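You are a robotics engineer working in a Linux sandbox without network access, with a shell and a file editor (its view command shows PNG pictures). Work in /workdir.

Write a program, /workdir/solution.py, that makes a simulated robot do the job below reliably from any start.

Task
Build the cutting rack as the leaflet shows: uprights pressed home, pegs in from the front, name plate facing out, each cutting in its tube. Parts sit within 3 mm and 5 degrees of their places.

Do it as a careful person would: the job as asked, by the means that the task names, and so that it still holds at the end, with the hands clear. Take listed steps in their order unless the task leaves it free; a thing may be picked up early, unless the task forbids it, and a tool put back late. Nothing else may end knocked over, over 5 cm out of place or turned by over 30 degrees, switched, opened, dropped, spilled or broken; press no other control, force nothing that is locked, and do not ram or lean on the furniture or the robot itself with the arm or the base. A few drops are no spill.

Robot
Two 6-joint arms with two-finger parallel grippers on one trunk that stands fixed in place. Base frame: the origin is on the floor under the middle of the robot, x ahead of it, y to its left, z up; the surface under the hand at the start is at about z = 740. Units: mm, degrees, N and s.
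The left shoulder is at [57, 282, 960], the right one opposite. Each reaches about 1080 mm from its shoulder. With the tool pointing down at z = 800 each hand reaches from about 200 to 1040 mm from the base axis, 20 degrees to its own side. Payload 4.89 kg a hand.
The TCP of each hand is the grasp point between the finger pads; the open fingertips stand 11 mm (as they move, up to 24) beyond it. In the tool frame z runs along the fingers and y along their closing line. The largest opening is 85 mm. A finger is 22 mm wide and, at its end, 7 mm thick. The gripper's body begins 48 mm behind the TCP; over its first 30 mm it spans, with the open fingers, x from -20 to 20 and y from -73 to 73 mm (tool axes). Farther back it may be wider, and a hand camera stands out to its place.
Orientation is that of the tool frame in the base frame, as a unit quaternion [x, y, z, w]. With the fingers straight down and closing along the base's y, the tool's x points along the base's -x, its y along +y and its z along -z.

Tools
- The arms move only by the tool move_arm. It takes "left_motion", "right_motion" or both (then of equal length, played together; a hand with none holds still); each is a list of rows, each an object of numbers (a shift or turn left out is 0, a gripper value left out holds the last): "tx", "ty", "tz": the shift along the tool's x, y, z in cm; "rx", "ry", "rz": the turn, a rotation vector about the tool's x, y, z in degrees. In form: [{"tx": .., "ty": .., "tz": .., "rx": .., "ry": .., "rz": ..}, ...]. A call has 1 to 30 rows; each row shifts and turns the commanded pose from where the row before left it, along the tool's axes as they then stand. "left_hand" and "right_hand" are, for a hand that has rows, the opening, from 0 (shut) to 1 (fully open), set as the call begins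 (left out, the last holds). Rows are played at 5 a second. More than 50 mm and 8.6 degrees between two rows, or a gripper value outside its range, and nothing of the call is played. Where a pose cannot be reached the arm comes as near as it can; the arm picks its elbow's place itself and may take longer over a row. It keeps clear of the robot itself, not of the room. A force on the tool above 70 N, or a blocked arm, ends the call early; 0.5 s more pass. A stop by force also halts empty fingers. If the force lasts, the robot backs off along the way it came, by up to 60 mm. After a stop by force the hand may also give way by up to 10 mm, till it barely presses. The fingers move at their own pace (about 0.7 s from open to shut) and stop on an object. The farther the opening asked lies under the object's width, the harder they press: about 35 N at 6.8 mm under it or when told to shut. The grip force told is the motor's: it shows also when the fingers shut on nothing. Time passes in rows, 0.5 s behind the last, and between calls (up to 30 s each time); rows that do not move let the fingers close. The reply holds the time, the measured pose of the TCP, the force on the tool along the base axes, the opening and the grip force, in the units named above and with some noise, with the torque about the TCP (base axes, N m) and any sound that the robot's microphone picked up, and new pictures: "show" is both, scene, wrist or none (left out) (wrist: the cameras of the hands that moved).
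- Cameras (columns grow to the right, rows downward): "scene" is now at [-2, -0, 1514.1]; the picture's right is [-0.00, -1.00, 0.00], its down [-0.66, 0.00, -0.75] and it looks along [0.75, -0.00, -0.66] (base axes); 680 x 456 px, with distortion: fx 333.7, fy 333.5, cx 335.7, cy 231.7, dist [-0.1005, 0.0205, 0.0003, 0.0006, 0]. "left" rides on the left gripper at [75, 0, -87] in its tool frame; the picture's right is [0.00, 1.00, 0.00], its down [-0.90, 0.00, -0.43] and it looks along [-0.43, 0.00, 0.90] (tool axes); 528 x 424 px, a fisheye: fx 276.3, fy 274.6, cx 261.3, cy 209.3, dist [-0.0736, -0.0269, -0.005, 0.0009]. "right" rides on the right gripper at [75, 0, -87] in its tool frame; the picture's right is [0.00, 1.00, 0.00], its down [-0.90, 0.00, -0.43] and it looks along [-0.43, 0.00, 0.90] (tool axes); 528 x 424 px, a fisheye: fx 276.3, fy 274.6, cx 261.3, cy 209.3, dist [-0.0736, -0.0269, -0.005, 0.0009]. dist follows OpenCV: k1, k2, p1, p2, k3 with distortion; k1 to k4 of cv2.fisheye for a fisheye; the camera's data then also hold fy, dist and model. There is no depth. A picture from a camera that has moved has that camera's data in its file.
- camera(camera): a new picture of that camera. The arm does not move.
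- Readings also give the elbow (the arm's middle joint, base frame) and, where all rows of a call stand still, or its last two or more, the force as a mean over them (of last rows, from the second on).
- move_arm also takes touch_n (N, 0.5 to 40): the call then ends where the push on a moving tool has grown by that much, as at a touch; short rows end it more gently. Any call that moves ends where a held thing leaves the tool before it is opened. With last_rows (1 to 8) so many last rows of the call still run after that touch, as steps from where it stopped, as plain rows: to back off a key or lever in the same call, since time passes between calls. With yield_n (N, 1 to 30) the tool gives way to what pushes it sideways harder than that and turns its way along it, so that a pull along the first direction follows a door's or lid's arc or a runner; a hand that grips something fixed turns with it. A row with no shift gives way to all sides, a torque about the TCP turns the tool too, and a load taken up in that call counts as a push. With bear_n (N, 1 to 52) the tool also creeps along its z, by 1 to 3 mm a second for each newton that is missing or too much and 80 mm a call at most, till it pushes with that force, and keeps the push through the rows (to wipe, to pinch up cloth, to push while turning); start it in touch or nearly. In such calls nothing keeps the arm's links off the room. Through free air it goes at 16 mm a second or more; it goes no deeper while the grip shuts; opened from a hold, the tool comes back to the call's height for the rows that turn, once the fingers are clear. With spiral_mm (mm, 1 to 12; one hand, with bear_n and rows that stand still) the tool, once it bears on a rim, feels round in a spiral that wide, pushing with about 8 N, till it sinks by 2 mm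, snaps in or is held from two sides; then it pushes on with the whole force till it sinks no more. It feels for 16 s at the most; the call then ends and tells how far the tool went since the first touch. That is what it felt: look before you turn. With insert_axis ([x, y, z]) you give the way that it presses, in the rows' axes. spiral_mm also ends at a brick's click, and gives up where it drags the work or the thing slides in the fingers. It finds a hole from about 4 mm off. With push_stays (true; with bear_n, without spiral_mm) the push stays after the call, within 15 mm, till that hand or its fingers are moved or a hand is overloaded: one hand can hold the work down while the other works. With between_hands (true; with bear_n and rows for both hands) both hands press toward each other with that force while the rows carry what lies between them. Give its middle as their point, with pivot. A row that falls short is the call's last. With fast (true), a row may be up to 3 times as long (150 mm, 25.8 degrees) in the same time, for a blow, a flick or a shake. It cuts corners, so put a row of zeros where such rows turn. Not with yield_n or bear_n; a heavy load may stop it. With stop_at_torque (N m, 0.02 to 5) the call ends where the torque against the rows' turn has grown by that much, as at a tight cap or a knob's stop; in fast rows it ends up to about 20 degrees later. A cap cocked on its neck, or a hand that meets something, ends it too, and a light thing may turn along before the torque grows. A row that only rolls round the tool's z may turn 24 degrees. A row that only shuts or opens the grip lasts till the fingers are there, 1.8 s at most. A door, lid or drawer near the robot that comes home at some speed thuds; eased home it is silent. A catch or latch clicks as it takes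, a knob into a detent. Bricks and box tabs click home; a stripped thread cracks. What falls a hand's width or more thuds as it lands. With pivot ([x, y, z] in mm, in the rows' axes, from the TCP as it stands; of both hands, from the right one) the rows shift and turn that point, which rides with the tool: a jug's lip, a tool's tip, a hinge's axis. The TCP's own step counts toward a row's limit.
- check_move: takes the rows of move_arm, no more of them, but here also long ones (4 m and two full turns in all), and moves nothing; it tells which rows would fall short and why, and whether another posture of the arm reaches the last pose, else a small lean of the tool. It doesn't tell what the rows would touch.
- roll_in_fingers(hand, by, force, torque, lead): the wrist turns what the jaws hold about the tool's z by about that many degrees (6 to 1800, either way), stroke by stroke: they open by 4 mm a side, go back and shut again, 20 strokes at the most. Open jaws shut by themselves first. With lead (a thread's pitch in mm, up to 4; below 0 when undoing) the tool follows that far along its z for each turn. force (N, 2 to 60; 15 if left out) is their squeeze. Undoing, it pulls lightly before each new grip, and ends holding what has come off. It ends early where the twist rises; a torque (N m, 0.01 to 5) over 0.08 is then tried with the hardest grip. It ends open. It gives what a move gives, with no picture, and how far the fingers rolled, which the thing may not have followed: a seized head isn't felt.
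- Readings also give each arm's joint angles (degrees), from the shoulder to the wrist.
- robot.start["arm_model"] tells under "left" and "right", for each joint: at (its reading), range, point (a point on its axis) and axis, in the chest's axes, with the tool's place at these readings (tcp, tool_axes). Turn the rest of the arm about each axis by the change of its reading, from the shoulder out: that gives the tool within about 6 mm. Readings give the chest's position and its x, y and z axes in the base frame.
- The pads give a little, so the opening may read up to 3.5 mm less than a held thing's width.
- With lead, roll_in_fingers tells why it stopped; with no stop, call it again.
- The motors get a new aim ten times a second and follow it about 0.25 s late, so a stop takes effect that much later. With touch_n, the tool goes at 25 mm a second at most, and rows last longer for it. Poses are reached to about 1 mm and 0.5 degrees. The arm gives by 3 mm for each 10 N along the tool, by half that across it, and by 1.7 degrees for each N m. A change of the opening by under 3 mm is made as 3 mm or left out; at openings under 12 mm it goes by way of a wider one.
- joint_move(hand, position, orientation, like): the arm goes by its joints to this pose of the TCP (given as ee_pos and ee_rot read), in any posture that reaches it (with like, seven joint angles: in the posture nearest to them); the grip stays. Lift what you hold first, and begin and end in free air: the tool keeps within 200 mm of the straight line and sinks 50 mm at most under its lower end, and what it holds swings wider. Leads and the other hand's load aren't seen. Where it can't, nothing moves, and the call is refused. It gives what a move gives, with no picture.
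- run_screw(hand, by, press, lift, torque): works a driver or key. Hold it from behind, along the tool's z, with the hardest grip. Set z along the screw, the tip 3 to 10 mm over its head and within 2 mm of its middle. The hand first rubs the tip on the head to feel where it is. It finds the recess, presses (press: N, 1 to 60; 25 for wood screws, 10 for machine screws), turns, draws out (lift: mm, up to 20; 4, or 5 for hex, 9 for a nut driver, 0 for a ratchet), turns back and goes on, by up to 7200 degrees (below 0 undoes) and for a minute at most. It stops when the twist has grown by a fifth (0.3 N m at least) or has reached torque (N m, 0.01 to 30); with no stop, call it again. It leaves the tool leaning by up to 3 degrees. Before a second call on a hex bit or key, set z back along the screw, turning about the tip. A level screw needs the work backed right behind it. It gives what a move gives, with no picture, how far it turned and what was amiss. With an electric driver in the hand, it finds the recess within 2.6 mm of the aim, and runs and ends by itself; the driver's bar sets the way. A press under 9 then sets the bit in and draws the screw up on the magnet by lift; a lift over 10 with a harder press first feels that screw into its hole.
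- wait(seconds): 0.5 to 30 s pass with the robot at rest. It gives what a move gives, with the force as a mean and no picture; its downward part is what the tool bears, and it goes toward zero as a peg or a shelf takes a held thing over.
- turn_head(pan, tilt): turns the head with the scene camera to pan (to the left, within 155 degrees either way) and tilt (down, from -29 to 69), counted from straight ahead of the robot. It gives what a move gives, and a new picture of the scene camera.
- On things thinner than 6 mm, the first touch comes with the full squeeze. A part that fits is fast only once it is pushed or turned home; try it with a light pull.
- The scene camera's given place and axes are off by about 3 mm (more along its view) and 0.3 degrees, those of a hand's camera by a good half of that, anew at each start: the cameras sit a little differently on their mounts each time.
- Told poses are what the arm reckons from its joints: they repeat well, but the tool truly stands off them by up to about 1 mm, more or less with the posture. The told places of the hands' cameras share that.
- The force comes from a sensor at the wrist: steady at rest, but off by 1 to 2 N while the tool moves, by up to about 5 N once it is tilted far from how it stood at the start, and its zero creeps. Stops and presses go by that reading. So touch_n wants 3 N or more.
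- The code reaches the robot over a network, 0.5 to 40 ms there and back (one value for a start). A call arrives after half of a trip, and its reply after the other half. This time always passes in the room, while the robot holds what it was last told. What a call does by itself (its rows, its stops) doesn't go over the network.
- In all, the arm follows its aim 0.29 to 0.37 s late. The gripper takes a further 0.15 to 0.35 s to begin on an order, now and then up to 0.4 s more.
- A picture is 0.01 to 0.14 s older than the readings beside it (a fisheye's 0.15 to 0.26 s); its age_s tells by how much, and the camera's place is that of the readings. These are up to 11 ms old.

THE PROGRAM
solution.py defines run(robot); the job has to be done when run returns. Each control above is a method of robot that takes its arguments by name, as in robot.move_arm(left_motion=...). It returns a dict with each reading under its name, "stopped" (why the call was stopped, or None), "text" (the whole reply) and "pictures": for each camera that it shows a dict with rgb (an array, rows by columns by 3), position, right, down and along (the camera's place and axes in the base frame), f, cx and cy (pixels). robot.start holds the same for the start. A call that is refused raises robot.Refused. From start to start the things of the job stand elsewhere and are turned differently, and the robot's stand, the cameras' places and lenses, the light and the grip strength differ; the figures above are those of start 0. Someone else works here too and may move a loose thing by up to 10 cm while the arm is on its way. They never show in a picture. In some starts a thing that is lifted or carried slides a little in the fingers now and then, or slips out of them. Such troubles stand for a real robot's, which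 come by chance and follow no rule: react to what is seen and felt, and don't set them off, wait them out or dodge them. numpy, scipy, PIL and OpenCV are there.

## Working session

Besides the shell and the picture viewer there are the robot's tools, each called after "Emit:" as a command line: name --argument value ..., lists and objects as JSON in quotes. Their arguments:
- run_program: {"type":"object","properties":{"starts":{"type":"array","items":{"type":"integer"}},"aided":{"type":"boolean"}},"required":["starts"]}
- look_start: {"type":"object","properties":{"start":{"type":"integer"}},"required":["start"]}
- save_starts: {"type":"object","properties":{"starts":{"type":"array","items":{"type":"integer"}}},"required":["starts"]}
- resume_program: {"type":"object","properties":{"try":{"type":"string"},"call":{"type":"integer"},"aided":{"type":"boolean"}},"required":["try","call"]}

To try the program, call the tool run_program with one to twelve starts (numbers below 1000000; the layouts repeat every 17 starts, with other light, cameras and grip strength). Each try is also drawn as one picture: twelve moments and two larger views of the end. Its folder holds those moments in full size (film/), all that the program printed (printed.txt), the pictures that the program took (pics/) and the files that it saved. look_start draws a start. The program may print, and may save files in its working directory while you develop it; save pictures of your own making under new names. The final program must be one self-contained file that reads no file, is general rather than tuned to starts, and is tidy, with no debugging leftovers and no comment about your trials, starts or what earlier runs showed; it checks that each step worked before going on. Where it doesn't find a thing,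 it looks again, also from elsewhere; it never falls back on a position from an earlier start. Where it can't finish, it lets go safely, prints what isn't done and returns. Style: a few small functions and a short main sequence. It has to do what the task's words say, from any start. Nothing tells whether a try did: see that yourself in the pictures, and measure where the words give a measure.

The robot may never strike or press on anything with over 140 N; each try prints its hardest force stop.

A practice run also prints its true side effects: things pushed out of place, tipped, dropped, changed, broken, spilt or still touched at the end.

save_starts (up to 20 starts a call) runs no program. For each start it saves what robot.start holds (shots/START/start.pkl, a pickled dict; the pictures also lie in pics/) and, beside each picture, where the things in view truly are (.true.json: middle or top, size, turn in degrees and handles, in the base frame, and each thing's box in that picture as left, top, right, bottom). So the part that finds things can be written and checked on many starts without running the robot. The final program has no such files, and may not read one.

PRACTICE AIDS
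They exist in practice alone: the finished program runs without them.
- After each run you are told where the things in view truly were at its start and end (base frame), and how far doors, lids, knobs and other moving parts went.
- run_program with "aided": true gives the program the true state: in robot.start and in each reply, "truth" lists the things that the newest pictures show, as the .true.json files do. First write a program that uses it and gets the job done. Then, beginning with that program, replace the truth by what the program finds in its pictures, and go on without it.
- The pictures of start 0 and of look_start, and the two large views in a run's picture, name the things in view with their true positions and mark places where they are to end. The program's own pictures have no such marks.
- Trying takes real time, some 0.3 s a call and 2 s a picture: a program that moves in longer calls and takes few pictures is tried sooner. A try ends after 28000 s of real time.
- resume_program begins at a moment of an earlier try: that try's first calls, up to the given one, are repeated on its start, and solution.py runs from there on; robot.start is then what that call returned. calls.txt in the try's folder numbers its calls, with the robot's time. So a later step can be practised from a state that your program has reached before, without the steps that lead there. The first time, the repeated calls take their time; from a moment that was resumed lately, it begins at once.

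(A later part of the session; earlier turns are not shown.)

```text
truly, at the start (base frame, mm): rack base middle [771.0, 163.0, 756.0], turned -92.0 degrees; locking peg middle [621.0, 490.0, 749.0], turned -91.0 degrees; locking peg middle [597.0, 560.0, 749.0], turned -66.0 degrees; dark rail middle [672.0, 149.0, 756.0], turned -91.0 degrees; green rail middle [880.0, 150.0, 756.0], turned -90.0 degrees; rooting tube middle [615.0, 415.0, 808.0], turned -89.0 degrees; pothos cutting middle [789.0, -209.0, 812.0], turned -90.0 degrees; rooting tube middle [670.0, 416.0, 808.0], turned -89.0 degrees; inch plant cutting middle [818.0, 515.0, 812.0], turned -102.0 degrees; rooting tube middle [725.0, 418.0, 808.0], turned -89.0 degrees; coleus cutting middle [701.0, 541.0, 812.0], turned -102.0 degrees; rooting tube middle [617.0, -118.0, 808.0], turned -86.0 degrees; pothos cutting middle [909.0, -210.0, 812.0], turned -90.0 degrees; rooting tube middle [672.0, -114.0, 808.0], turned -86.0 degrees; inch plant cutting middle [760.0, 528.0, 812.0], turned -102.0 degrees; rooting tube middle [727.0, -110.0, 808.0], turned -86.0 degrees
truly, at the end (base frame, mm): rack base middle [771.0, 163.0, 756.0], turned -92.0 degrees; locking peg middle [621.0, 490.0, 749.0], turned -91.0 degrees; locking peg middle [597.0, 560.0, 749.0], turned -66.0 degrees; dark rail middle [672.0, 149.0, 756.0], turned -91.0 degrees; green rail middle [880.0, 150.0, 756.0], turned -90.0 degrees; rooting tube middle [615.0, 415.0, 808.0], turned -89.0 degrees; pothos cutting middle [789.0, -209.0, 812.0], turned -90.0 degrees; rooting tube middle [670.0, 416.0, 808.0], turned -89.0 degrees; inch plant cutting middle [818.0, 515.0, 812.0], turned -102.0 degrees; rooting tube middle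 [725.0, 418.0, 808.0], turned -89.0 degrees; coleus cutting middle [701.0, 541.0, 812.0], turned -102.0 degrees; rooting tube middle [617.0, -118.0, 808.0], turned -86.0 degrees; pothos cutting middle [909.0, -210.0, 812.0], turned -90.0 degrees; rooting tube middle [672.0, -114.0, 808.0], turned -86.0 degrees; inch plant cutting middle [760.0, 528.0, 812.0], turned -102.0 degrees; rooting tube middle [727.0, -110.0, 808.0], turned -86.0 degrees
left go [ 480  520 1080] err [-0.2  0.5  0.1] rot [-0.23 -0.34  0.  ] F [-0.1, 0.7, -0.1] J [-31.7, -10.7, 0.0, 108.9, 98.3, 89.7, -31.7] t 1.9
right go [ 480 -520 1080] err [-0.5  0.2  0.7] rot [0.23 0.   0.  ] F [-0.6, 0.1, 0.1] J [-31.6, -10.6, 0.0, 108.7, 98.0, 89.8, -31.6] t 4.5
left go [ 751.  503. 1010.] err [ 0.1 -0.5 -0.1] rot [0.   0.11 0.  ] F [-1.0, 0.9, -0.3] J [-17.9, 28.1, 0.0, 74.1, 102.1, 90.0, -18.0] t 8.0
left go [751. 313. 940.] err [ 0.  -0.7 -0.7] rot [0.23 0.11 0.  ] F [-0.2, 0.5, 0.4] J [-2.1, 31.4, 0.0, 79.8, 111.1, 90.2, -2.1] t 10.9
left go [756. 213. 890.] err [-0.1  0.4 -0.1] rot [ 0.41  0.08 -0.16] F [-0.9, 0.8, 0.4] J [6.0, 37.5, 0.0, 77.4, 114.8, 90.4, 95.9] t 15.1
left go [756. 213. 830.] err [-0.2  0.2 -0.7] rot [0.   0.11 0.34] F [-0.4, -0.2, -0.3] J [5.9, 41.4, 0.0, 80.5, 121.9, 90.0, 6.3] t 19.2
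left go [756. 213. 830.] err [-0.4  0.   1.2] rot [-0.08 -0.24 -0.  ] F [0.1, 0.4, -0.6] J [5.9, 41.1, 0.0, 80.8, 122.2, 89.9, -84.1] t 23.3
left go [721. 213. 980.] err [-0.2  0.8 -0.2] rot [-0.23 -0.11 -0.11] F [-0.3, 0.0, -0.1] J [6.1, 28.5, 0.0, 78.1, 106.7, 89.8, 6.0] t 27.4
left go [ 480  520 1080] err [0.6 1.  0.9] rot [-0.11 -0.11 -0.23] F [-0.4, -0.8, -0.1] J [-31.6, -10.5, 0.0, 108.5, 98.1, 89.8, -31.8] t 30.3
right go [ 751. -177. 1010.] err [-0.3  0.8 -0.7] rot [-0.11  0.11  0.  ] F [-0.6, -0.4, -0.2] J [8.9, 33.4, 0.0, 65.9, 99.2, 90.0, 8.9] t 33.5
right go [751.  13. 940.] err [ 0.5  0.  -0.6] rot [-0.11  0.11  0.  ] F [0.2, -0.2, 0.1] J [22.6, 48.4, 0.0, 50.4, 98.7, 90.1, 22.6] t 36.4
right go [756. 113. 890.] err [0.2 0.1 0.7] rot [-0.24 -0.08  0.16] F [-0.5, -0.6, -0.2] J [28.7, 62.1, 0.0, 31.8, 93.8, 90.3, -61.5] t 40.6
right go [756. 113. 830.] err [ 0.1  0.  -0.3] rot [ 0.11  0.   -0.11] F [0.0, -0.5, 0.5] J [28.6, 63.9, 0.0, 37.1, 101.0, 89.9, 28.7] t 44.7
right go [756. 113. 830.] err [ 0.   0.1 -0.1] rot [-0.08  0.08 -0.16] F [0.1, 0.4, 0.6] J [28.7, 64.0, 0.0, 37.0, 100.9, 90.0, 118.9] t 48.8
right go [721. 113. 980.] err [ 0.3 -0.3 -0.8] rot [ 0.34 -0.23 -0.23] F [-0.1, -0.7, -1.0] J [29.7, 54.4, 0.0, 33.7, 88.4, 89.9, 30.0] t 53.0
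right go [ 480 -520 1080] err [-0.7  0.   4.5] rot [-0.11  0.   -0.34] F [-0.3, 0.0, -0.2] J [-31.4, -10.7, 0.0, 108.2, 97.5, 90.1, -31.1] t 57.4
real 42.75800108909607
import tim

start 6: the program ran to its end; ended at 55 s after 37 calls; force stops 0; side effects: none; picture: runs/006_start6/film.png
truly, at the start (base frame, mm): rack base middle [875.0, 95.0, 756.0], turned -91.0 degrees; locking peg middle [697.0, 421.0, 749.0], turned -114.0 degrees; locking peg middle [745.0, 538.0, 749.0], turned -99.0 degrees; dark rail middle [739.0, 102.0, 756.0], turned -100.0 degrees; green rail middle [991.0, 91.0, 756.0], turned -89.0 degrees; rooting tube middle [798.0, 380.0, 808.0], turned -93.0 degrees; pothos cutting middle [794.0, -255.0, 812.0], turned -102.0 degrees; rooting tube middle [853.0, 377.0, 808.0], turned -93.0 degrees; inch plant cutting middle [984.0, 476.0, 812.0], turned -111.0 degrees; rooting tube middle [908.0, 375.0, 808.0], turned -93.0 degrees; coleus cutting middle [872.0, 520.0, 812.0], turned -111.0 degrees; rooting tube middle [730.0, -165.0, 808.0], turned -90.0 degrees; pothos cutting middle [911.0, -281.0, 812.0], turned -102.0 degrees; rooting tube middle [785.0, -165.0, 808.0], turned -90.0 degrees; inch plant cutting middle [928.0, 498.0, 812.0], turned -111.0 degrees; rooting tube middle [840.0, -165.0, 808.0], turned -90.0 degrees
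truly, at the end (base frame, mm): rack base middle [875.0, 95.0, 756.0], turned -91.0 degrees; locking peg middle [697.0, 421.0, 749.0], turned -114.0 degrees; locking peg middle [745.0, 538.0, 749.0], turned -99.0 degrees; dark rail middle [739.0, 102.0, 756.0], turned -100.0 degrees; green rail middle [991.0, 91.0, 756.0], turned -89.0 degrees; rooting tube middle [798.0, 380.0, 808.0], turned -93.0 degrees; pothos cutting middle [794.0, -255.0, 812.0], turned -102.0 degrees; rooting tube middle [853.0, 377.0, 808.0], turned -93.0 degrees; inch plant cutting middle [984.0, 476.0, 812.0], turned -111.0 degrees; rooting tube middle [908.0, 375.0, 808.0], turned -93.0 degrees; coleus cutting middle [872.0, 520.0, 812.0], turned -111.0 degrees; rooting tube middle [730.0, -165.0, 808.0], turned -90.0 degrees; pothos cutting middle [911.0, -281.0, 812.0], turned -102.0 degrees; rooting tube middle [785.0, -165.0, 808.0], turned -90.0 degrees; inch plant cutting middle [928.0, 498.0, 812.0], turned -111.0 degrees; rooting tube middle [840.0, -165.0, 808.0], turned -90.0 degrees
left go [ 480  520 1080] err [ 0.2 -0.4 -0.1] rot [-0.11  0.   -0.11] F [0.1, 0.0, -1.1] J [-31.4, -10.5, 0.0, 108.7, 98.2, 89.9, -31.5] t 2.1
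right go [ 480 -520 1080] err [ 0.6  0.  -0.1] rot [ 0.11 -0.23  0.  ] F [-0.2, 0.1, -0.4] J [-31.5, -10.5, 0.0, 108.7, 98.3, 89.8, -31.6] t 4.7
left go [ 855.  435. 1010.] err [0.1 0.4 0.4] rot [ 0.11  0.34 -0.11] F [-0.3, 0.2, -0.1] J [-10.8, 43.6, 0.0, 48.5, 91.9, 90.1, -10.9] t 8.5
left go [855. 245. 940.] err [1.3 0.3 1. ] rot [-0.23 -0.46  0.46] F [-0.7, 0.3, -0.6] J [2.8, 47.9, 0.0, 51.3, 99.6, 89.8, 3.3] t 11.4
left go [860. 145. 890.] err [-1.2 -0.2  0.1] rot [ 0.24  0.08 -0.32] F [0.1, -0.2, 0.0] J [9.9, 55.3, 0.0, 45.0, 100.1, 90.2, 99.7] t 15.6
left go [860. 145. 830.] err [ 0.3 -0.4 -0.3] rot [0.   0.34 0.11] F [-0.2, -0.9, 0.1] J [9.9, 58.2, 0.0, 48.3, 106.2, 90.0, 10.0] t 19.7
left go [860. 145. 830.] err [ 0.4 -0.5 -0.3] rot [-0.08 -0.24 -0.16] F [-0.5, 0.1, -0.2] J [9.8, 57.8, 0.0, 49.2, 107.4, 89.9, -80.4] t 23.9
left go [825. 145. 980.] err [ 0.3  1.  -0.4] rot [0.11 0.   0.  ] F [-0.2, -0.6, -1.0] J [10.3, 47.0, 0.0, 47.1, 94.2, 90.1, 10.2] t 28.0
left go [ 480  520 1080] err [-1.2 -0.6 -0.1] rot [-0.11 -0.11 -0.11] F [0.0, -0.2, -0.6] J [-31.6, -10.7, 0.0, 108.9, 98.2, 89.9, -31.7] t 31.3
right go [ 855. -245. 1010.] err [ 0.2 -0.7 -0.3] rot [-0.11  0.11  0.11] F [-0.7, 0.0, 0.0] J [2.9, 47.1, 0.0, 42.5, 89.5, 90.1, 2.8] t 34.5
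right go [855. -55. 940.] err [ 0.6 -0.1  1.3] rot [-0.11  0.    0.  ] F [0.1, -0.6, 0.0] J [15.8, 61.5, 0.0, 25.5, 87.0, 90.1, 15.8] t 37.4
right go [860.  45. 890.] err [ -2.8 -34.3  16.4] rot [  0.08  -0.25 -30.1 ] F [-0.3, -0.4, 0.3] J [19.9, 76.2, 0.0, 1.1, 77.6, 90.0, -40.0] t 41.0
right go [860.  45. 830.] err [-2.8 -9.3 18.8] rot [ 0.11 -0.34 15.06] F [-0.1, -0.3, -0.1] J [21.3, 80.3, 0.0, 1.1, 81.9, 89.9, 6.3] t 44.1
right go [860.  45. 830.] err [-3.1 -4.5  5.8] rot [-0.16 -0.66 33.69] F [-0.3, -0.4, 0.4] J [21.7, 80.4, 0.0, 2.8, 83.8, 90.2, 78.0] t 47.9
right go [825.  45. 980.] err [ 10.6  -2.4 -54.4] rot [  0.58  -0.58 -21.09] F [-0.3, -0.6, -0.2] J [22.2, 72.8, 0.0, 5.4, 78.9, 89.8, 43.3] t 50.8
right go [ 480 -520 1080] err [ 0.5 -0.3  0.6] rot [ 0.11  0.23 -0.11] F [0.0, -0.2, 0.1] J [-31.5, -10.3, 0.0, 108.4, 97.9, 90.0, -31.4] t 55.3
real 41.22484517097473
import tim

start 7: the program ran to its end; ended at 61 s after 37 calls; force stops 0; side effects: none; picture: runs/006_start7/film.png
truly, at the start (base frame, mm): rack base middle [788.0, 146.0, 756.0], turned -92.0 degrees; locking peg middle [692.0, 514.0, 749.0], turned -95.0 degrees; locking peg middle [673.0, 587.0, 749.0], turned 75.0 degrees; dark rail middle [679.0, 143.0, 756.0], turned -90.0 degrees; green rail middle [918.0, 141.0, 756.0], turned -100.0 degrees; rooting tube middle [688.0, 418.0, 808.0], turned -88.0 degrees; pothos cutting middle [736.0, -248.0, 812.0], turned -89.0 degrees; rooting tube middle [743.0, 419.0, 808.0], turned -88.0 degrees; inch plant cutting middle [909.0, 518.0, 812.0], turned -114.0 degrees; rooting tube middle [798.0, 421.0, 808.0], turned -88.0 degrees; coleus cutting middle [800.0, 568.0, 812.0], turned -114.0 degrees; rooting tube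 middle [674.0, -120.0, 808.0], turned -90.0 degrees; pothos cutting middle [856.0, -245.0, 812.0], turned -89.0 degrees; rooting tube middle [729.0, -119.0, 808.0], turned -90.0 degrees; inch plant cutting middle [854.0, 543.0, 812.0], turned -114.0 degrees; rooting tube middle [784.0, -119.0, 808.0], turned -90.0 degrees
truly, at the end (base frame, mm): rack base middle [788.0, 146.0, 756.0], turned -92.0 degrees; locking peg middle [692.0, 514.0, 749.0], turned -95.0 degrees; locking peg middle [673.0, 587.0, 749.0], turned 75.0 degrees; dark rail middle [679.0, 143.0, 756.0], turned -90.0 degrees; green rail middle [918.0, 141.0, 756.0], turned -100.0 degrees; rooting tube middle [688.0, 418.0, 808.0], turned -88.0 degrees; pothos cutting middle [736.0, -248.0, 812.0], turned -89.0 degrees; rooting tube middle [743.0, 419.0, 808.0], turned -88.0 degrees; inch plant cutting middle [909.0, 518.0, 812.0], turned -114.0 degrees; rooting tube middle [798.0, 421.0, 808.0], turned -88.0 degrees; coleus cutting middle [800.0, 568.0, 812.0], turned -114.0 degrees; rooting tube middle [674.0, -120.0, 808.0], turned -90.0 degrees; pothos cutting middle [856.0, -245.0, 812.0], turned -89.0 degrees; rooting tube middle [729.0, -119.0, 808.0], turned -90.0 degrees; inch plant cutting middle [854.0, 543.0, 812.0], turned -114.0 degrees; rooting tube middle [784.0, -119.0, 808.0], turned -90.0 degrees
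left go [ 480  520 1080] err [-0.5 -0.2 -0.1] rot [-0.23 -0.11  0.  ] F [0.1, -0.2, 0.3] J [-31.6, -10.6, 0.0, 108.8, 98.2, 89.7, -31.6] t 1.9
right go [ 480 -520 1080] err [-0.1  0.2 -0.2] rot [ 0.23 -0.11  0.  ] F [-0.5, 0.3, -1.4] J [-31.6, -10.6, 0.0, 108.8, 98.2, 89.8, -31.6] t 4.6
left go [ 768.  486. 1010.] err [-0.9  0.9  0.3] rot [-0.11  0.    0.  ] F [-0.2, 0.0, -0.2] J [-16.3, 30.1, 0.0, 71.0, 101.1, 89.9, -16.3] t 9.0
left go [768. 296. 940.] err [ 0.   0.4 -1.5] rot [0.23 0.11 0.  ] F [0.1, 0.5, 0.2] J [-0.8, 34.0, 0.0, 75.6, 109.5, 90.2, -0.7] t 12.0
left go [773. 196. 890.] err [ 0.2 -0.3 -1.2] rot [0.41 0.08 0.  ] F [-0.1, 0.7, 0.5] J [7.2, 40.4, 0.0, 72.6, 112.8, 90.3, 97.2] t 17.1
left go [773. 196. 830.] err [ 0.2 -0.3  0. ] rot [ 0.   -0.34  0.  ] F [-0.2, 0.1, 0.5] J [7.1, 43.8, 0.0, 76.1, 120.2, 90.0, 7.1] t 21.2
left go [773. 196. 830.] err [ 0.2 -0.2  0.1] rot [-0.24  0.08 -0.16] F [-0.3, 0.0, 0.2] J [7.0, 43.9, 0.0, 75.7, 119.6, 89.7, -83.1] t 25.4
left go [738. 196. 980.] err [ 0.3 -0.2  0.2] rot [ 0.11 -0.11  0.11] F [-0.3, 0.9, 0.0] J [7.5, 31.6, 0.0, 73.2, 104.8, 90.1, 7.6] t 29.6
left go [ 480  520 1080] err [1.3 0.6 1. ] rot [-0.11  0.    0.  ] F [-0.1, 0.0, 0.2] J [-31.5, -10.3, 0.0, 108.4, 98.0, 89.9, -31.5] t 32.7
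right go [ 768. -194. 1010.] err [-0.6 -0.6  0.2] rot [0. 0. 0.] F [-0.6, 0.1, -0.8] J [7.3, 34.7, 0.0, 63.6, 98.3, 90.0, 7.3] t 36.5
right go [768.  -4. 940.] err [-0.5  0.3  0.2] rot [-0.11  0.    0.  ] F [-0.5, 1.0, -1.3] J [21.1, 49.3, 0.0, 48.8, 98.0, 90.1, 21.1] t 39.6
right go [773.  96. 890.] err [ 0.7  0.8 -0.6] rot [-0.24  0.24 -0.32] F [-0.5, -1.1, -0.3] J [27.2, 63.6, 0.0, 28.9, 92.2, 90.1, -62.5] t 44.8
right go [773.  96. 830.] err [ 0.2  0.2 -0.5] rot [ 0.34 -0.11  0.34] F [-0.9, -0.4, 0.1] J [27.1, 64.5, 0.0, 36.0, 100.8, 89.8, 26.8] t 48.9
right go [773.  96. 830.] err [ 0.3  0.3 -0.8] rot [-0.24  0.08 -0.16] F [-0.5, -0.5, 0.0] J [27.2, 65.0, 0.0, 35.0, 99.8, 90.1, 117.3] t 53.1
right go [738.  96. 980.] err [-0.6  0.   0.9] rot [ 0.11 -0.23  0.  ] F [-0.3, 0.0, -1.2] J [28.2, 55.0, 0.0, 32.2, 87.5, 90.0, 28.3] t 57.3
right go [ 480 -520 1080] err [ 1.8 -0.6  0.6] rot [ 0.11 -0.11 -0.11] F [-0.3, 0.8, -0.9] J [-31.5, -10.3, 0.0, 108.4, 98.1, 89.8, -31.4] t 61.4
real 43.95002770423889
import tim

start 8: the program ran to its end; ended at 60 s after 37 calls; force stops 0; side effects: none; picture: runs/006_start8/film.png
truly, at the start (base frame, mm): rack base middle [866.0, -14.0, 756.0], turned -92.0 degrees; locking peg middle [698.0, 347.0, 749.0], turned -110.0 degrees; locking peg middle [732.0, 450.0, 749.0], turned -112.0 degrees; dark rail middle [715.0, 2.0, 756.0], turned -87.0 degrees; green rail middle [972.0, -9.0, 756.0], turned -85.0 degrees; rooting tube middle [760.0, 267.0, 808.0], turned -93.0 degrees; pothos cutting middle [879.0, -355.0, 812.0], turned -101.0 degrees; rooting tube middle [815.0, 264.0, 808.0], turned -93.0 degrees; inch plant cutting middle [941.0, 431.0, 812.0], turned -55.0 degrees; rooting tube middle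 [870.0, 261.0, 808.0], turned -93.0 degrees; coleus cutting middle [843.0, 363.0, 812.0], turned -55.0 degrees; rooting tube middle [730.0, -265.0, 808.0], turned -90.0 degrees; pothos cutting middle [997.0, -378.0, 812.0], turned -101.0 degrees; rooting tube middle [785.0, -265.0, 808.0], turned -90.0 degrees; inch plant cutting middle [892.0, 397.0, 812.0], turned -55.0 degrees; rooting tube middle [840.0, -265.0, 808.0], turned -90.0 degrees
truly, at the end (base frame, mm): rack base middle [866.0, -14.0, 756.0], turned -92.0 degrees; locking peg middle [698.0, 347.0, 749.0], turned -110.0 degrees; locking peg middle [732.0, 450.0, 749.0], turned -112.0 degrees; dark rail middle [715.0, 2.0, 756.0], turned -87.0 degrees; green rail middle [972.0, -9.0, 756.0], turned -85.0 degrees; rooting tube middle [760.0, 267.0, 808.0], turned -93.0 degrees; pothos cutting middle [879.0, -355.0, 812.0], turned -101.0 degrees; rooting tube middle [815.0, 264.0, 808.0], turned -93.0 degrees; inch plant cutting middle [941.0, 431.0, 812.0], turned -55.0 degrees; rooting tube middle [870.0, 261.0, 808.0], turned -93.0 degrees; coleus cutting middle [843.0, 363.0, 812.0], turned -55.0 degrees; rooting tube middle [730.0, -265.0, 808.0], turned -90.0 degrees; pothos cutting middle [997.0, -378.0, 812.0], turned -101.0 degrees; rooting tube middle [785.0, -265.0, 808.0], turned -90.0 degrees; inch plant cutting middle [892.0, 397.0, 812.0], turned -55.0 degrees; rooting tube middle [840.0, -265.0, 808.0], turned -90.0 degrees
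left go [ 480  520 1080] err [-0.3 -0.1 -0.6] rot [-0.34  0.    0.  ] F [0.7, -0.4, 0.4] J [-31.7, -10.5, 0.0, 108.7, 98.1, 89.7, -31.7] t 2.3
right go [ 480 -520 1080] err [-0.7  0.  -0.3] rot [ 0.23 -0.11  0.  ] F [0.4, 0.0, -0.1] J [-31.6, -10.7, 0.0, 108.9, 98.2, 89.8, -31.6] t 4.3
left go [ 846.  326. 1010.] err [0.2 1.2 2.1] rot [ 0.   -0.11  0.  ] F [0.5, 0.3, 0.3] J [-3.0, 42.7, 0.0, 50.0, 92.8, 90.0, -3.0] t 9.0
left go [846. 136. 940.] err [-0.1 -0.2 -0.9] rot [ 0.23 -0.11  0.  ] F [0.0, 0.5, 0.0] J [10.7, 52.0, 0.0, 43.9, 96.0, 90.2, 10.7] t 11.9
left go [851.  36. 890.] err [ 0.2 -0.1 -0.3] rot [0. 0. 0.] F [0.0, -0.2, -0.1] J [17.1, 62.7, 0.0, 30.7, 93.4, 90.0, 107.2] t 16.0
left go [851.  36. 830.] err [ 0.2 -0.4 -0.1] rot [0.11 0.11 0.34] F [0.3, -0.3, 0.2] J [17.2, 64.7, 0.0, 35.5, 100.1, 90.0, 17.5] t 20.9
left go [851.  36. 830.] err [ 0.5 -0.8 -0.8] rot [-0.24 -0.08 -0.16] F [0.0, 0.2, 0.0] J [17.1, 64.5, 0.0, 36.0, 100.7, 89.8, -73.1] t 24.9
left go [816.  36. 980.] err [ 0.4 -0.6  0.6] rot [ 0.11 -0.11 -0.23] F [0.2, -0.2, -0.5] J [17.9, 54.5, 0.0, 33.2, 87.8, 90.2, 17.7] t 29.0
left go [ 480  520 1080] err [-1.4 -0.7 -0.1] rot [ 0.   -0.11  0.23] F [0.3, -0.4, 0.2] J [-31.5, -10.8, 0.0, 109.0, 98.3, 90.0, -31.4] t 32.6
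right go [ 846. -354. 1010.] err [-0.3 -1.   0.6] rot [0. 0. 0.] F [0.6, 0.0, -0.1] J [-5.1, 42.2, 0.0, 51.0, 93.2, 90.0, -5.0] t 36.3
right go [ 846. -164.  940.] err [-0.3  0.6  0. ] rot [-0.11  0.    0.  ] F [-0.3, 0.3, -0.6] J [8.8, 50.2, 0.0, 47.1, 97.3, 90.1, 8.8] t 39.3
right go [851. -64. 890.] err [0.1 0.7 0. ] rot [-0.08 -0.08 -0.16] F [0.1, 0.3, -0.4] J [15.4, 59.8, 0.0, 36.3, 96.2, 90.0, -74.4] t 44.2
right go [851. -64. 830.] err [0.  0.8 0.2] rot [-0.11  0.23 -0.11] F [-0.1, -0.1, 0.7] J [15.4, 62.1, 0.0, 40.5, 102.4, 90.0, 15.5] t 48.2
right go [851. -64. 830.] err [ 0.  -0.4  0. ] rot [ 0.   -0.16 -0.  ] F [-0.7, 0.7, 0.4] J [15.3, 61.8, 0.0, 41.4, 103.3, 90.0, 105.3] t 52.3
right go [816. -64. 980.] err [ 0.3  0.3 -0.2] rot [0.   0.11 0.  ] F [0.1, -0.1, -0.9] J [16.0, 51.7, 0.0, 38.5, 90.1, 90.0, 16.0] t 56.3
right go [ 480 -520 1080] err [0.3 0.5 0.6] rot [ 0.11 -0.11 -0.11] F [-0.1, 0.1, -0.1] J [-31.5, -10.5, 0.0, 108.6, 98.2, 89.9, -31.4] t 60.0
real 43.00942301750183
import tim
```

```bash
cd /workdir; tail -qn2 runs/*/printed.txt | grep -A1 real
```

```text
real 42.532021284103394
import tim
real 42.528801679611206
import tim
real 45.00871157646179
import tim
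real 42.51392889022827
import tim
real 41.97639560699463
import tim
real 42.75800108909607
import tim
real 41.22484517097473
import tim
real 43.95002770423889
import tim
real 43.00942301750183
import tim
```

```bash
cd /workdir && ls -la . dev tmp runs && cat dev/base.py && cat dev/e4.py
```

```text
.:
total 40
drwxr-xr-x  8 agent agent 4096 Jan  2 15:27 .
drwxr-xr-x 22 root  root  4096 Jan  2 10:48 ..
drwxr-xr-x  2 agent agent 4096 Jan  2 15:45 dev
drwxr-xr-x  2 agent agent 4096 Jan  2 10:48 pics
drwxr-xr-x 15 agent agent 4096 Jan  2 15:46 runs
drwxr-xr-x 19 agent agent 4096 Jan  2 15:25 shots
-rw-r--r--  1 agent agent 4592 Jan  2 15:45 solution.py
drwxr-xr-x  3 agent agent 4096 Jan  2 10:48 start0
drwxr-xr-x  2 agent agent 4096 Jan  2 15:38 tmp

dev:
total 52
drwxr-xr-x 2 agent agent 4096 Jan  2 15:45 .
drwxr-xr-x 8 agent agent 4096 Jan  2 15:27 ..
-rw-r--r-- 1 agent agent 3625 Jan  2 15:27 base.py
-rw-r--r-- 1 agent agent 1367 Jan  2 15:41 c1.py
-rw-r--r-- 1 agent agent 3316 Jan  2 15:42 c2.py
-rw-r--r-- 1 agent agent  670 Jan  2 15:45 c3.py
-rw-r--r-- 1 agent agent  874 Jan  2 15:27 e1.py
-rw-r--r-- 1 agent agent 2235 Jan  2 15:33 e2.py
-rw-r--r-- 1 agent agent 2383 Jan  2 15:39 e3.py
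-rw-r--r-- 1 agent agent  967 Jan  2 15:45 e4.py
-rw-r--r-- 1 agent agent 5321 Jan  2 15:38 fit.py
-rw-r--r-- 1 agent agent 1620 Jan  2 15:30 view.py

runs:
total 60
drwxr-xr-x 15 agent agent 4096 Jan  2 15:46 .
drwxr-xr-x  8 agent agent 4096 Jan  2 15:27 ..
drwxr-xr-x  3 agent agent 4096 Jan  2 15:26 002_start1
drwxr-xr-x  4 agent agent 4096 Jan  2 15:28 003_start0
drwxr-xr-x  4 agent agent 4096 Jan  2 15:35 004_start0
drwxr-xr-x  4 agent agent 4096 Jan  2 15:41 005_start0
drwxr-xr-x  4 agent agent 4096 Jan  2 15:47 006_start0
drwxr-xr-x  4 agent agent 4096 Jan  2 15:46 006_start1
drwxr-xr-x  4 agent agent 4096 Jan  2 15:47 006_start2
drwxr-xr-x  4 agent agent 4096 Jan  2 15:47 006_start3
drwxr-xr-x  4 agent agent 4096 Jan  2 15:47 006_start4
drwxr-xr-x  4 agent agent 4096 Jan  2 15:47 006_start5
drwxr-xr-x  4 agent agent 4096 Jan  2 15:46 006_start6
drwxr-xr-x  4 agent agent 4096 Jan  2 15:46 006_start7
drwxr-xr-x  4 agent agent 4096 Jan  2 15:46 006_start8

tmp:
total 13104
drwxr-xr-x 2 agent agent    4096 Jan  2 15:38 .
drwxr-xr-x 8 agent agent    4096 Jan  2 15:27 ..
-rw-r--r-- 1 agent agent 1582685 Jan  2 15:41 L.png
-rw-r--r-- 1 agent agent 1971248 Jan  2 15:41 R.png
-rw-r--r-- 1 agent agent 3437438 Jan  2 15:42 a.png
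-rw-r--r-- 1 agent agent  858714 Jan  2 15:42 b.png
-rw-r--r-- 1 agent agent     293 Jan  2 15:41 cal0.pkl
-rw-r--r-- 1 agent agent 3000950 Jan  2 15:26 m1.png
-rw-r--r-- 1 agent agent 2541334 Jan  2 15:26 m2.png
import numpy as np, cv2, pickle, math
from scipy.spatial.transform import Rotation as Rot

DOWN = np.array([[-1.,0,0],[0,1,0],[0,0,-1]])
def Rz(d): return Rot.from_euler('z',d,degrees=True).as_matrix()
def Ry(d): return Rot.from_euler('y',d,degrees=True).as_matrix()
def Rx(d): return Rot.from_euler('x',d,degrees=True).as_matrix()

def project(c, P):
    P=np.asarray(P,float); d=P-c['position']
    x,y,z=d@c['right'],d@c['down'],d@c['along']
    k=c['dist']
    if c['model']=='fisheye':
        r=np.hypot(x,y)+1e-12; t=np.arctan2(r,z); t2=t*t
        s=t*(1+t2*(k[0]+t2*(k[1]+t2*(k[2]+t2*k[3]))))/r
        u,v=x*s,y*s
    else:
        x,y=x/z,y/z; r2=x*x+y*y; g=1+r2*(k[0]+r2*(k[1]+r2*k[4]))
        u=x*g+2*k[2]*x*y+k[3]*(r2+2*x*x); v=y*g+k[2]*(r2+2*y*y)+2*k[3]*x*y
    return np.stack([c['cx']+c['f']*u,c['cy']+c['fy']*v],-1)

def ray(c, uv):
    uv=np.asarray(uv,float); u=(uv[...,0]-c['cx'])/c['f']; v=(uv[...,1]-c['cy'])/c['fy']; k=c['dist']
    if c['model']=='fisheye':
        r=np.hypot(u,v)+1e-12; t=r.copy()
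        for _ in range(30):
            t2=t*t; t=r/(1+t2*(k[0]+t2*(k[1]+t2*(k[2]+t2*k[3]))))
        x,y,z=u/r*np.sin(t),v/r*np.sin(t),np.cos(t)
    else:
        x,y=u.copy(),v.copy()
        for _ in range(20):
            r2=x*x+y*y; g=1+r2*(k[0]+r2*(k[1]+r2*k[4]))
            x,y=(u-2*k[2]*x*y-k[3]*(r2+2*x*x))/g,(v-k[2]*(r2+2*y*y)-2*k[3]*x*y)/g
        z=np.ones_like(x)
    d=x[...,None]*c['right']+y[...,None]*c['down']+z[...,None]*c['along']
    return d/np.linalg.norm(d,axis=-1,keepdims=True)

def onz(c,uv,z):
    d=ray(c,uv); return c['position']+d*((z-c['position'][2])/d[...,2])[...,None]

def warp(c, origin, eu, ev, nu, nv, interp=cv2.INTER_CUBIC):
    u,v=np.meshgrid(np.arange(nu),np.arange(nv))
    P=np.asarray(origin,float)+u[...,None]*np.asarray(eu,float)+v[...,None]*np.asarray(ev,float)
    m=project(c,P).astype(np.float32)
    return cv2.remap(c['rgb'],m[...,0],m[...,1],interp)

class Bot:
    def __init__(s,robot):
        s.r=robot; s.last=robot.start; s.n=0
    def pose(s,h):
        return np.array(s.last[h+'_ee_pos'],float),Rot.from_quat(s.last[h+'_ee_rot']).as_matrix()
    def rows(s,p0,R0,p1,R1,mm=40,deg=8):
        rv=Rot.from_matrix(R0.T@R1).as_rotvec(degrees=True)
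        n=int(max(1,np.ceil(np.linalg.norm(p1-p0)/mm),np.ceil(np.linalg.norm(rv)/deg)))
        out=[];R=R0
        for i in range(n):
            t=R.T@(p1-p0)/n/10
            out.append(dict(tx=t[0],ty=t[1],tz=t[2],rx=rv[0]/n,ry=rv[1]/n,rz=rv[2]/n))
            R=R@Rot.from_rotvec(rv/n,degrees=True).as_matrix()
        return [{k:float(v) for k,v in r.items()} for r in out]
    def go(s,h,p,R=None,mm=40,**kw):
        p0,R0=s.pose(h)
        rows=s.rows(p0,R0,np.array(p,float),R0 if R is None else R,mm)
        for i in range(0,len(rows),30):
            s.last=s.r.move_arm(**{h+'_motion':rows[i:i+30]},**kw)
            if s.last['stopped']: print('STOP',s.last['stopped']); break
        q,Q=s.pose(h)
        print(h,'go',np.round(p,1),'err',np.round(q-p,1),'rot',np.round(Rot.from_matrix(Q@(R0 if R is None else R).T).as_rotvec(degrees=True),2),'F',s.last[h+'_ft_force'],'J',s.last[h+'_joint angles'],'t',s.last['clock'])
        return s.last
    def grip(s,h,mm):
        s.last=s.r.move_arm(**{h+'_motion':[{}],h+'_hand':mm/85})
        print(h,'grip',mm,s.last[h+'_opening'],s.last[h+'_grip_force'])
    def snap(s,cam,name):
        rep=s.r.camera(camera=cam)
        c=dict(rep['pictures'][cam]); c['truth']=rep.get('truth')
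        c['read']={k:v for k,v in s.last.items() if k not in('pictures','truth')}
        pickle.dump(c,open(name+'.pkl','wb'))
        return c
import time
def run(robot):
    t0=time.time()
    b=Bot(robot)
    base=[t for t in robot.start['truth'] if t['name']=='rack base'][0]
    cx,cy=base['centre'][:2]
    for h,s in (('left',1),('right',-1)):
        b.go(h,[480,s*520,1080],DOWN)
    rep=robot.turn_head(pan=0,tilt=42); b.last=rep
    c=dict(rep['pictures']['scene']); c['truth']=rep['truth']; pickle.dump(c,open('scene.pkl','wb'))
    for h,s in (('left',1),('right',-1)):
        for n,(x,y,z,yaw,pitch) in dict(side=(cx-20,cy+s*340,1010,0,0),cal0=(cx-20,cy+s*150,940,0,0),cal1=(cx-15,cy+s*50,890,90,0),cal2=(cx-15,cy+s*50,830,0,0),cal3=(cx-15,cy+s*50,830,-90,0)).items():
            b.go(h,[x,y,z],Rz(yaw)@Ry(-pitch)@DOWN)
            b.last=robot.wait(seconds=.5)
            b.snap(h,h+'_'+n)
        b.go(h,[cx-50,cy+s*50,980],DOWN)
        b.go(h,[480,s*520,1080],DOWN)
    print('real',time.time()-t0)
    try: print(open('/workdir/dev/e4.py').read()[:10])
    except Exception as e: print(e)
```

```bash
cd /workdir && cat dev/fit.py && cat dev/view.py && cat dev/c3.py
```

```text
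import sys; sys.path.insert(0,'/workdir/dev')
from view import *
from scipy.optimize import least_squares
from scipy.ndimage import gaussian_filter1d
def T4(p=(0,0,0),R=None):
    T=np.eye(4); T[:3,3]=p
    if R is not None: T[:3,:3]=R
    return T
def flat(x,y,z,yaw): return T4([x,y,z],Rz(yaw))
def ap(T,P): return P@T[:3,:3].T+T[:3,3]
def tool(c,h): return T4(c['read'][h+'_ee_pos'],Rot.from_quat(c['read'][h+'_ee_rot']).as_matrix())
def corr(c,x):
    """x: shift (cam axes, mm), rotvec (deg), optional df%, dcx, dcy"""
    A=np.stack([c['right'],c['down'],c['along']],1); u,_,vt=np.linalg.svd(A); A=u@vt
    B=A@Rot.from_rotvec(x[3:6],degrees=True).as_matrix()
    d=dict(c); d['position']=c['position']+A@x[:3]; d['right'],d['down'],d['along']=B.T
    if len(x)>6: d['f']=c['f']*(1+x[6]/100); d['fy']=c['fy']*(1+x[6]/100); d['cx']=c['cx']+x[7]; d['cy']=c['cy']+x[8]
    return d
def line(a,b,n1,n2,n):
    a=np.array(a,float);b=np.array(b,float); t=(np.arange(n)+.5)/n*.86+.07
    P=a+t[:,None]*(b-a); T=(b-a)/np.linalg.norm(b-a)
    return np.concatenate([P,np.tile(np.r_[T,n1,n2],(n,1))],1)
def box(lo,hi,n=(8,8,4),bottom=True,top=True):
    E=[]; I=np.eye(3); b=[lo,hi]
    for k in range(3):
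        i,j=(k+1)%3,(k+2)%3
        for si in (0,1):
            for sj in (0,1):
                a=np.zeros(3); a[i]=b[si][i]; a[j]=b[sj][j]; a[k]=lo[k]; e=a.copy(); e[k]=hi[k]
                low=(i==2 and si==0) or (j==2 and sj==0); high=(i==2 and si==1) or (j==2 and sj==1)
                if (low and not bottom) or (high and not top) or n[k]==0: continue
                E.append(line(a,e,I[i]*(2*si-1),I[j]*(2*sj-1),n[k]))
    return np.concatenate(E)
def circ(x,y,z,r,n=24):
    a=np.arange(n)*2*np.pi/n; c,s=np.cos(a),np.sin(a); o=np.zeros(n)
    return np.stack([x+r*c,y+r*s,z+o,-s,c,o,o,o,o+1,o,o,o+1],1)
def rect(x,y,z,w,h,n=5):
    q=[(x-w/2,y-h/2,z),(x+w/2,y-h/2,z),(x+w/2,y+h/2,z),(x-w/2,y+h/2,z)]
    return np.concatenate([line(q[i],q[(i+1)%4],[0,0,1],[0,0,1],n) for i in range(4)])
def hits(o,P,T,lo,hi):
    Ti=np.linalg.inv(T); o=ap(Ti,o); d=ap(Ti,P)-o
    with np.errstate(divide='ignore',invalid='ignore'):
        a,b=(np.array(lo)-o)/d,(np.array(hi)-o)/d
    t0=np.minimum(a,b).max(1); t1=np.maximum(a,b).min(1)
    return (t0<t1)&(t0<1)&(t1>0)
def gmask(c):
    """picture mask for the open gripper, crude"""
    g=cv2.GaussianBlur(c['rgb'].max(2),(0,0),1.5)
    m=np.zeros(g.shape,np.uint8); cv2.circle(m,(int(c['cx']),int(c['cy'])),252,1,-1)
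    m[:6]=0
    poly=np.array([[0,290],[100,280],[130,235],[185,235],[185,345],[335,345],[335,235],[390,235],[420,280],[528,290],[528,424],[0,424]])
    cv2.fillPoly(m,[poly],0); return m
def feat(c):
    im=c['rgb'].astype(np.float32); return im
def search(c,E,T,r,occ=(),mask=None):
    P=ap(T,E[:,:3]); R=T[:3,:3]; v=c['position']-P; v/=np.linalg.norm(v,axis=1,keepdims=True)
    f1=(E[:,6:9]@R.T*v).sum(1); f2=(E[:,9:12]@R.T*v).sum(1)
    ok=(np.maximum(f1,f2)>0.15)
    for To,lo,hi in occ: ok&=~hits(c['position'],P+v*1.0,To,lo,hi)
    uv=project(c,P); t=project(c,P+E[:,3:6]@R.T*.5)-uv; t/=np.linalg.norm(t,axis=1,keepdims=True)+1e-9
    n=np.stack([-t[:,1],t[:,0]],1)
    m=gmask(c) if mask is None else mask
    iu=np.round(uv).astype(int); ins=(iu[:,0]>=0)&(iu[:,0]<m.shape[1])&(iu[:,1]>=0)&(iu[:,1]<m.shape[0])
    ok&=ins; ok[ins]&=m[iu[ins,1],iu[ins,0]]>0
    s=np.arange(-r-2,r+2.01,.25); im=feat(c); prof=0
    for k in (-1,0,1):
        q=(uv[:,None]+s[None,:,None]*n[:,None]+k*t[:,None]).astype(np.float32)
        prof=prof+cv2.remap(im,q[...,0],q[...,1],cv2.INTER_CUBIC)/3
    g=np.linalg.norm(gaussian_filter1d(prof,2.0,axis=1,order=1),axis=2)*4
    pk=np.zeros_like(g); pk[:,1:-1]=g[:,1:-1]*((g[:,1:-1]>=g[:,:-2])&(g[:,1:-1]>g[:,2:])); pk[:,np.abs(s)>r]=0
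    i=np.clip((pk*np.exp(-.5*(s/(r*.6))**2)).argmax(1),1,len(s)-2); a=np.arange(len(P))
    d=(g[a,i-1]-g[a,i+1])/(2*(g[a,i-1]-2*g[a,i]+g[a,i+1])-1e-9)
    st=pk[a,i]; ok&=st>4
    return ok,uv+n*(s[i]+.25*np.clip(d,-1,1))[:,None],n,st
def solve(views,model,x0,prior,rs=(8,5,3,2,1.5),verbose=True):
    """model(x,i)-> (cam, E, T, occ)"""
    x=np.array(x0,float); x0=x.copy(); prior=np.array(prior,float)
    for r in rs:
        M=[]
        for i in range(views):
            c,E,T,occ=model(x,i); M.append(search(c,E,T,r,occ,c.get('mask')))
        def res(x):
            o=[]
            for i,(ok,q,n,st) in enumerate(M):
                c,E,T,_=model(x,i)
                o.append(((project(c,ap(T,E[ok,:3]))-q[ok])*n[ok]).sum(1)*np.minimum(st[ok]/15,1))
            return np.concatenate(o)
        for it in range(4):
            e=res(x); J=np.stack([(res(x+np.eye(len(x))[k]*1e-3)-e)/1e-3 if prior[k]>2e-3 else e*0 for k in range(len(x))],1)
            w=1/(1+(e/max(.4,r/5))**2)/4
            x=x-np.linalg.solve(J.T@(J*w[:,None])+np.diag(1/prior**2),J.T@(w*e)+(x-x0)/prior**2)
    if verbose: print('n',len(e),'mad px',np.median(np.abs(e)).round(3))
    return x,M
def draw(c,E,T,M=None,k=3):
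    im=big(c,k,False); uv=project(c,ap(T,E[:,:3]))
    for i,p in enumerate(uv):
        if M is not None and not M[0][i]: continue
        cv2.circle(im,tuple(np.round((p+.5)*k-.5).astype(int)),1,(0,255,255),-1)
        if M is not None: cv2.circle(im,tuple(np.round((M[1][i]+.5)*k-.5).astype(int)),1,(255,0,255),-1)
    return np.ascontiguousarray(im[::-1,::-1])
import sys; sys.path.insert(0,'/workdir/dev')
from base import *
def load(p): return pickle.load(open(p,'rb'))
def pin(c,f=600,w=1200,h=900,flip=True,dv=0):
    s=-1 if flip else 1
    r,d,a=c['right']*s,c['down']*s,c['along']
    return warp(c,c['position']+a*f-r*w/2-d*(h/2+dv),r,d,w,h)
def save(p,rgb): cv2.imwrite(p,np.ascontiguousarray(rgb[...,::-1]))
def big(c,k=2.5,flip=True):
    im=c['rgb'][::-1,::-1] if flip else c['rgb']
    return cv2.resize(np.ascontiguousarray(im),None,fx=k,fy=k,interpolation=cv2.INTER_CUBIC)
def plane(c,o,eu,ev,ur,vr,k=4,step=10):
    """picture of the plane o+u*eu+v*ev, u to the right, v up, with ticks"""
    eu=np.array(eu,float);ev=np.array(ev,float);o=np.array(o,float)
    nu,nv=int((ur[1]-ur[0])*k),int((vr[1]-vr[0])*k)
    im=warp(c,o+eu*ur[0]+ev*vr[1],eu/k,-ev/k,nu,nv).copy()
    for u in range(int(np.ceil(ur[0]/step))*step,int(ur[1]),step):
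        for v in range(int(np.ceil(vr[0]/step))*step,int(vr[1]),step):
            cv2.circle(im,(int((u-ur[0])*k),int((vr[1]-v)*k)),1,(0,255,255),-1)
        if u%(2*step)==0: cv2.putText(im,str(u),(int((u-ur[0])*k)-8,12),0,0.4,(255,0,255),1)
    for v in range(int(np.ceil(vr[0]/step))*step,int(vr[1]),step):
        if v%(2*step)==0: cv2.putText(im,str(v),(2,int((vr[1]-v)*k)+4),0,0.4,(255,0,255),1)
    return im
def topv(c,x,y,z,yaw,ur,vr,k=4,step=10):
    R=Rz(yaw); return plane(c,[x,y,z],R[:,0],R[:,1],ur,vr,k,step)
def stack(ims,axis=0):
    m=max(i.shape[1-axis] for i in ims)
    o=[]
    for i in ims:
        pad=[(0,0)]*3; pad[1-axis]=(0,m-i.shape[1-axis]); o.append(np.pad(i,pad))
    return np.concatenate(o,axis)
from fit import *
np.set_printoptions(precision=2,suppress=True,linewidth=160)
r='/workdir/runs/005_start0/'
E=np.concatenate([box((-199.8,-39.9,0),(199.8,39.9,24),(40,10,0),bottom=False)]+[circ(52*(i-2.5),5,24,13.05) for i in range(6)]+[rect(s*175,5,24,26.7,16.7) for s in(-1,1)])
for h,tag in (('left','L'),('right','R')):
  W=[load(r+f'cal{tag}{i}.pkl') for i in range(14)]
  for sub in (range(14),(0,4,9,12),(1,4,9,12),(0,4,9,12,1),(4,9,12),(3,9,12),(1,3,8,12,13)):
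    V=[W[i] for i in sub]
    x,M=solve(len(V),lambda x,i:(corr(V[i],x[:6]),E,flat(x[6],x[7],740,x[8]),[]),[0]*6+[846,56,-93],[2,2,2,.3,.3,.3,10,10,3],rs=(7,4,2,1.5),verbose=False)
    print(h,x,sub)
```

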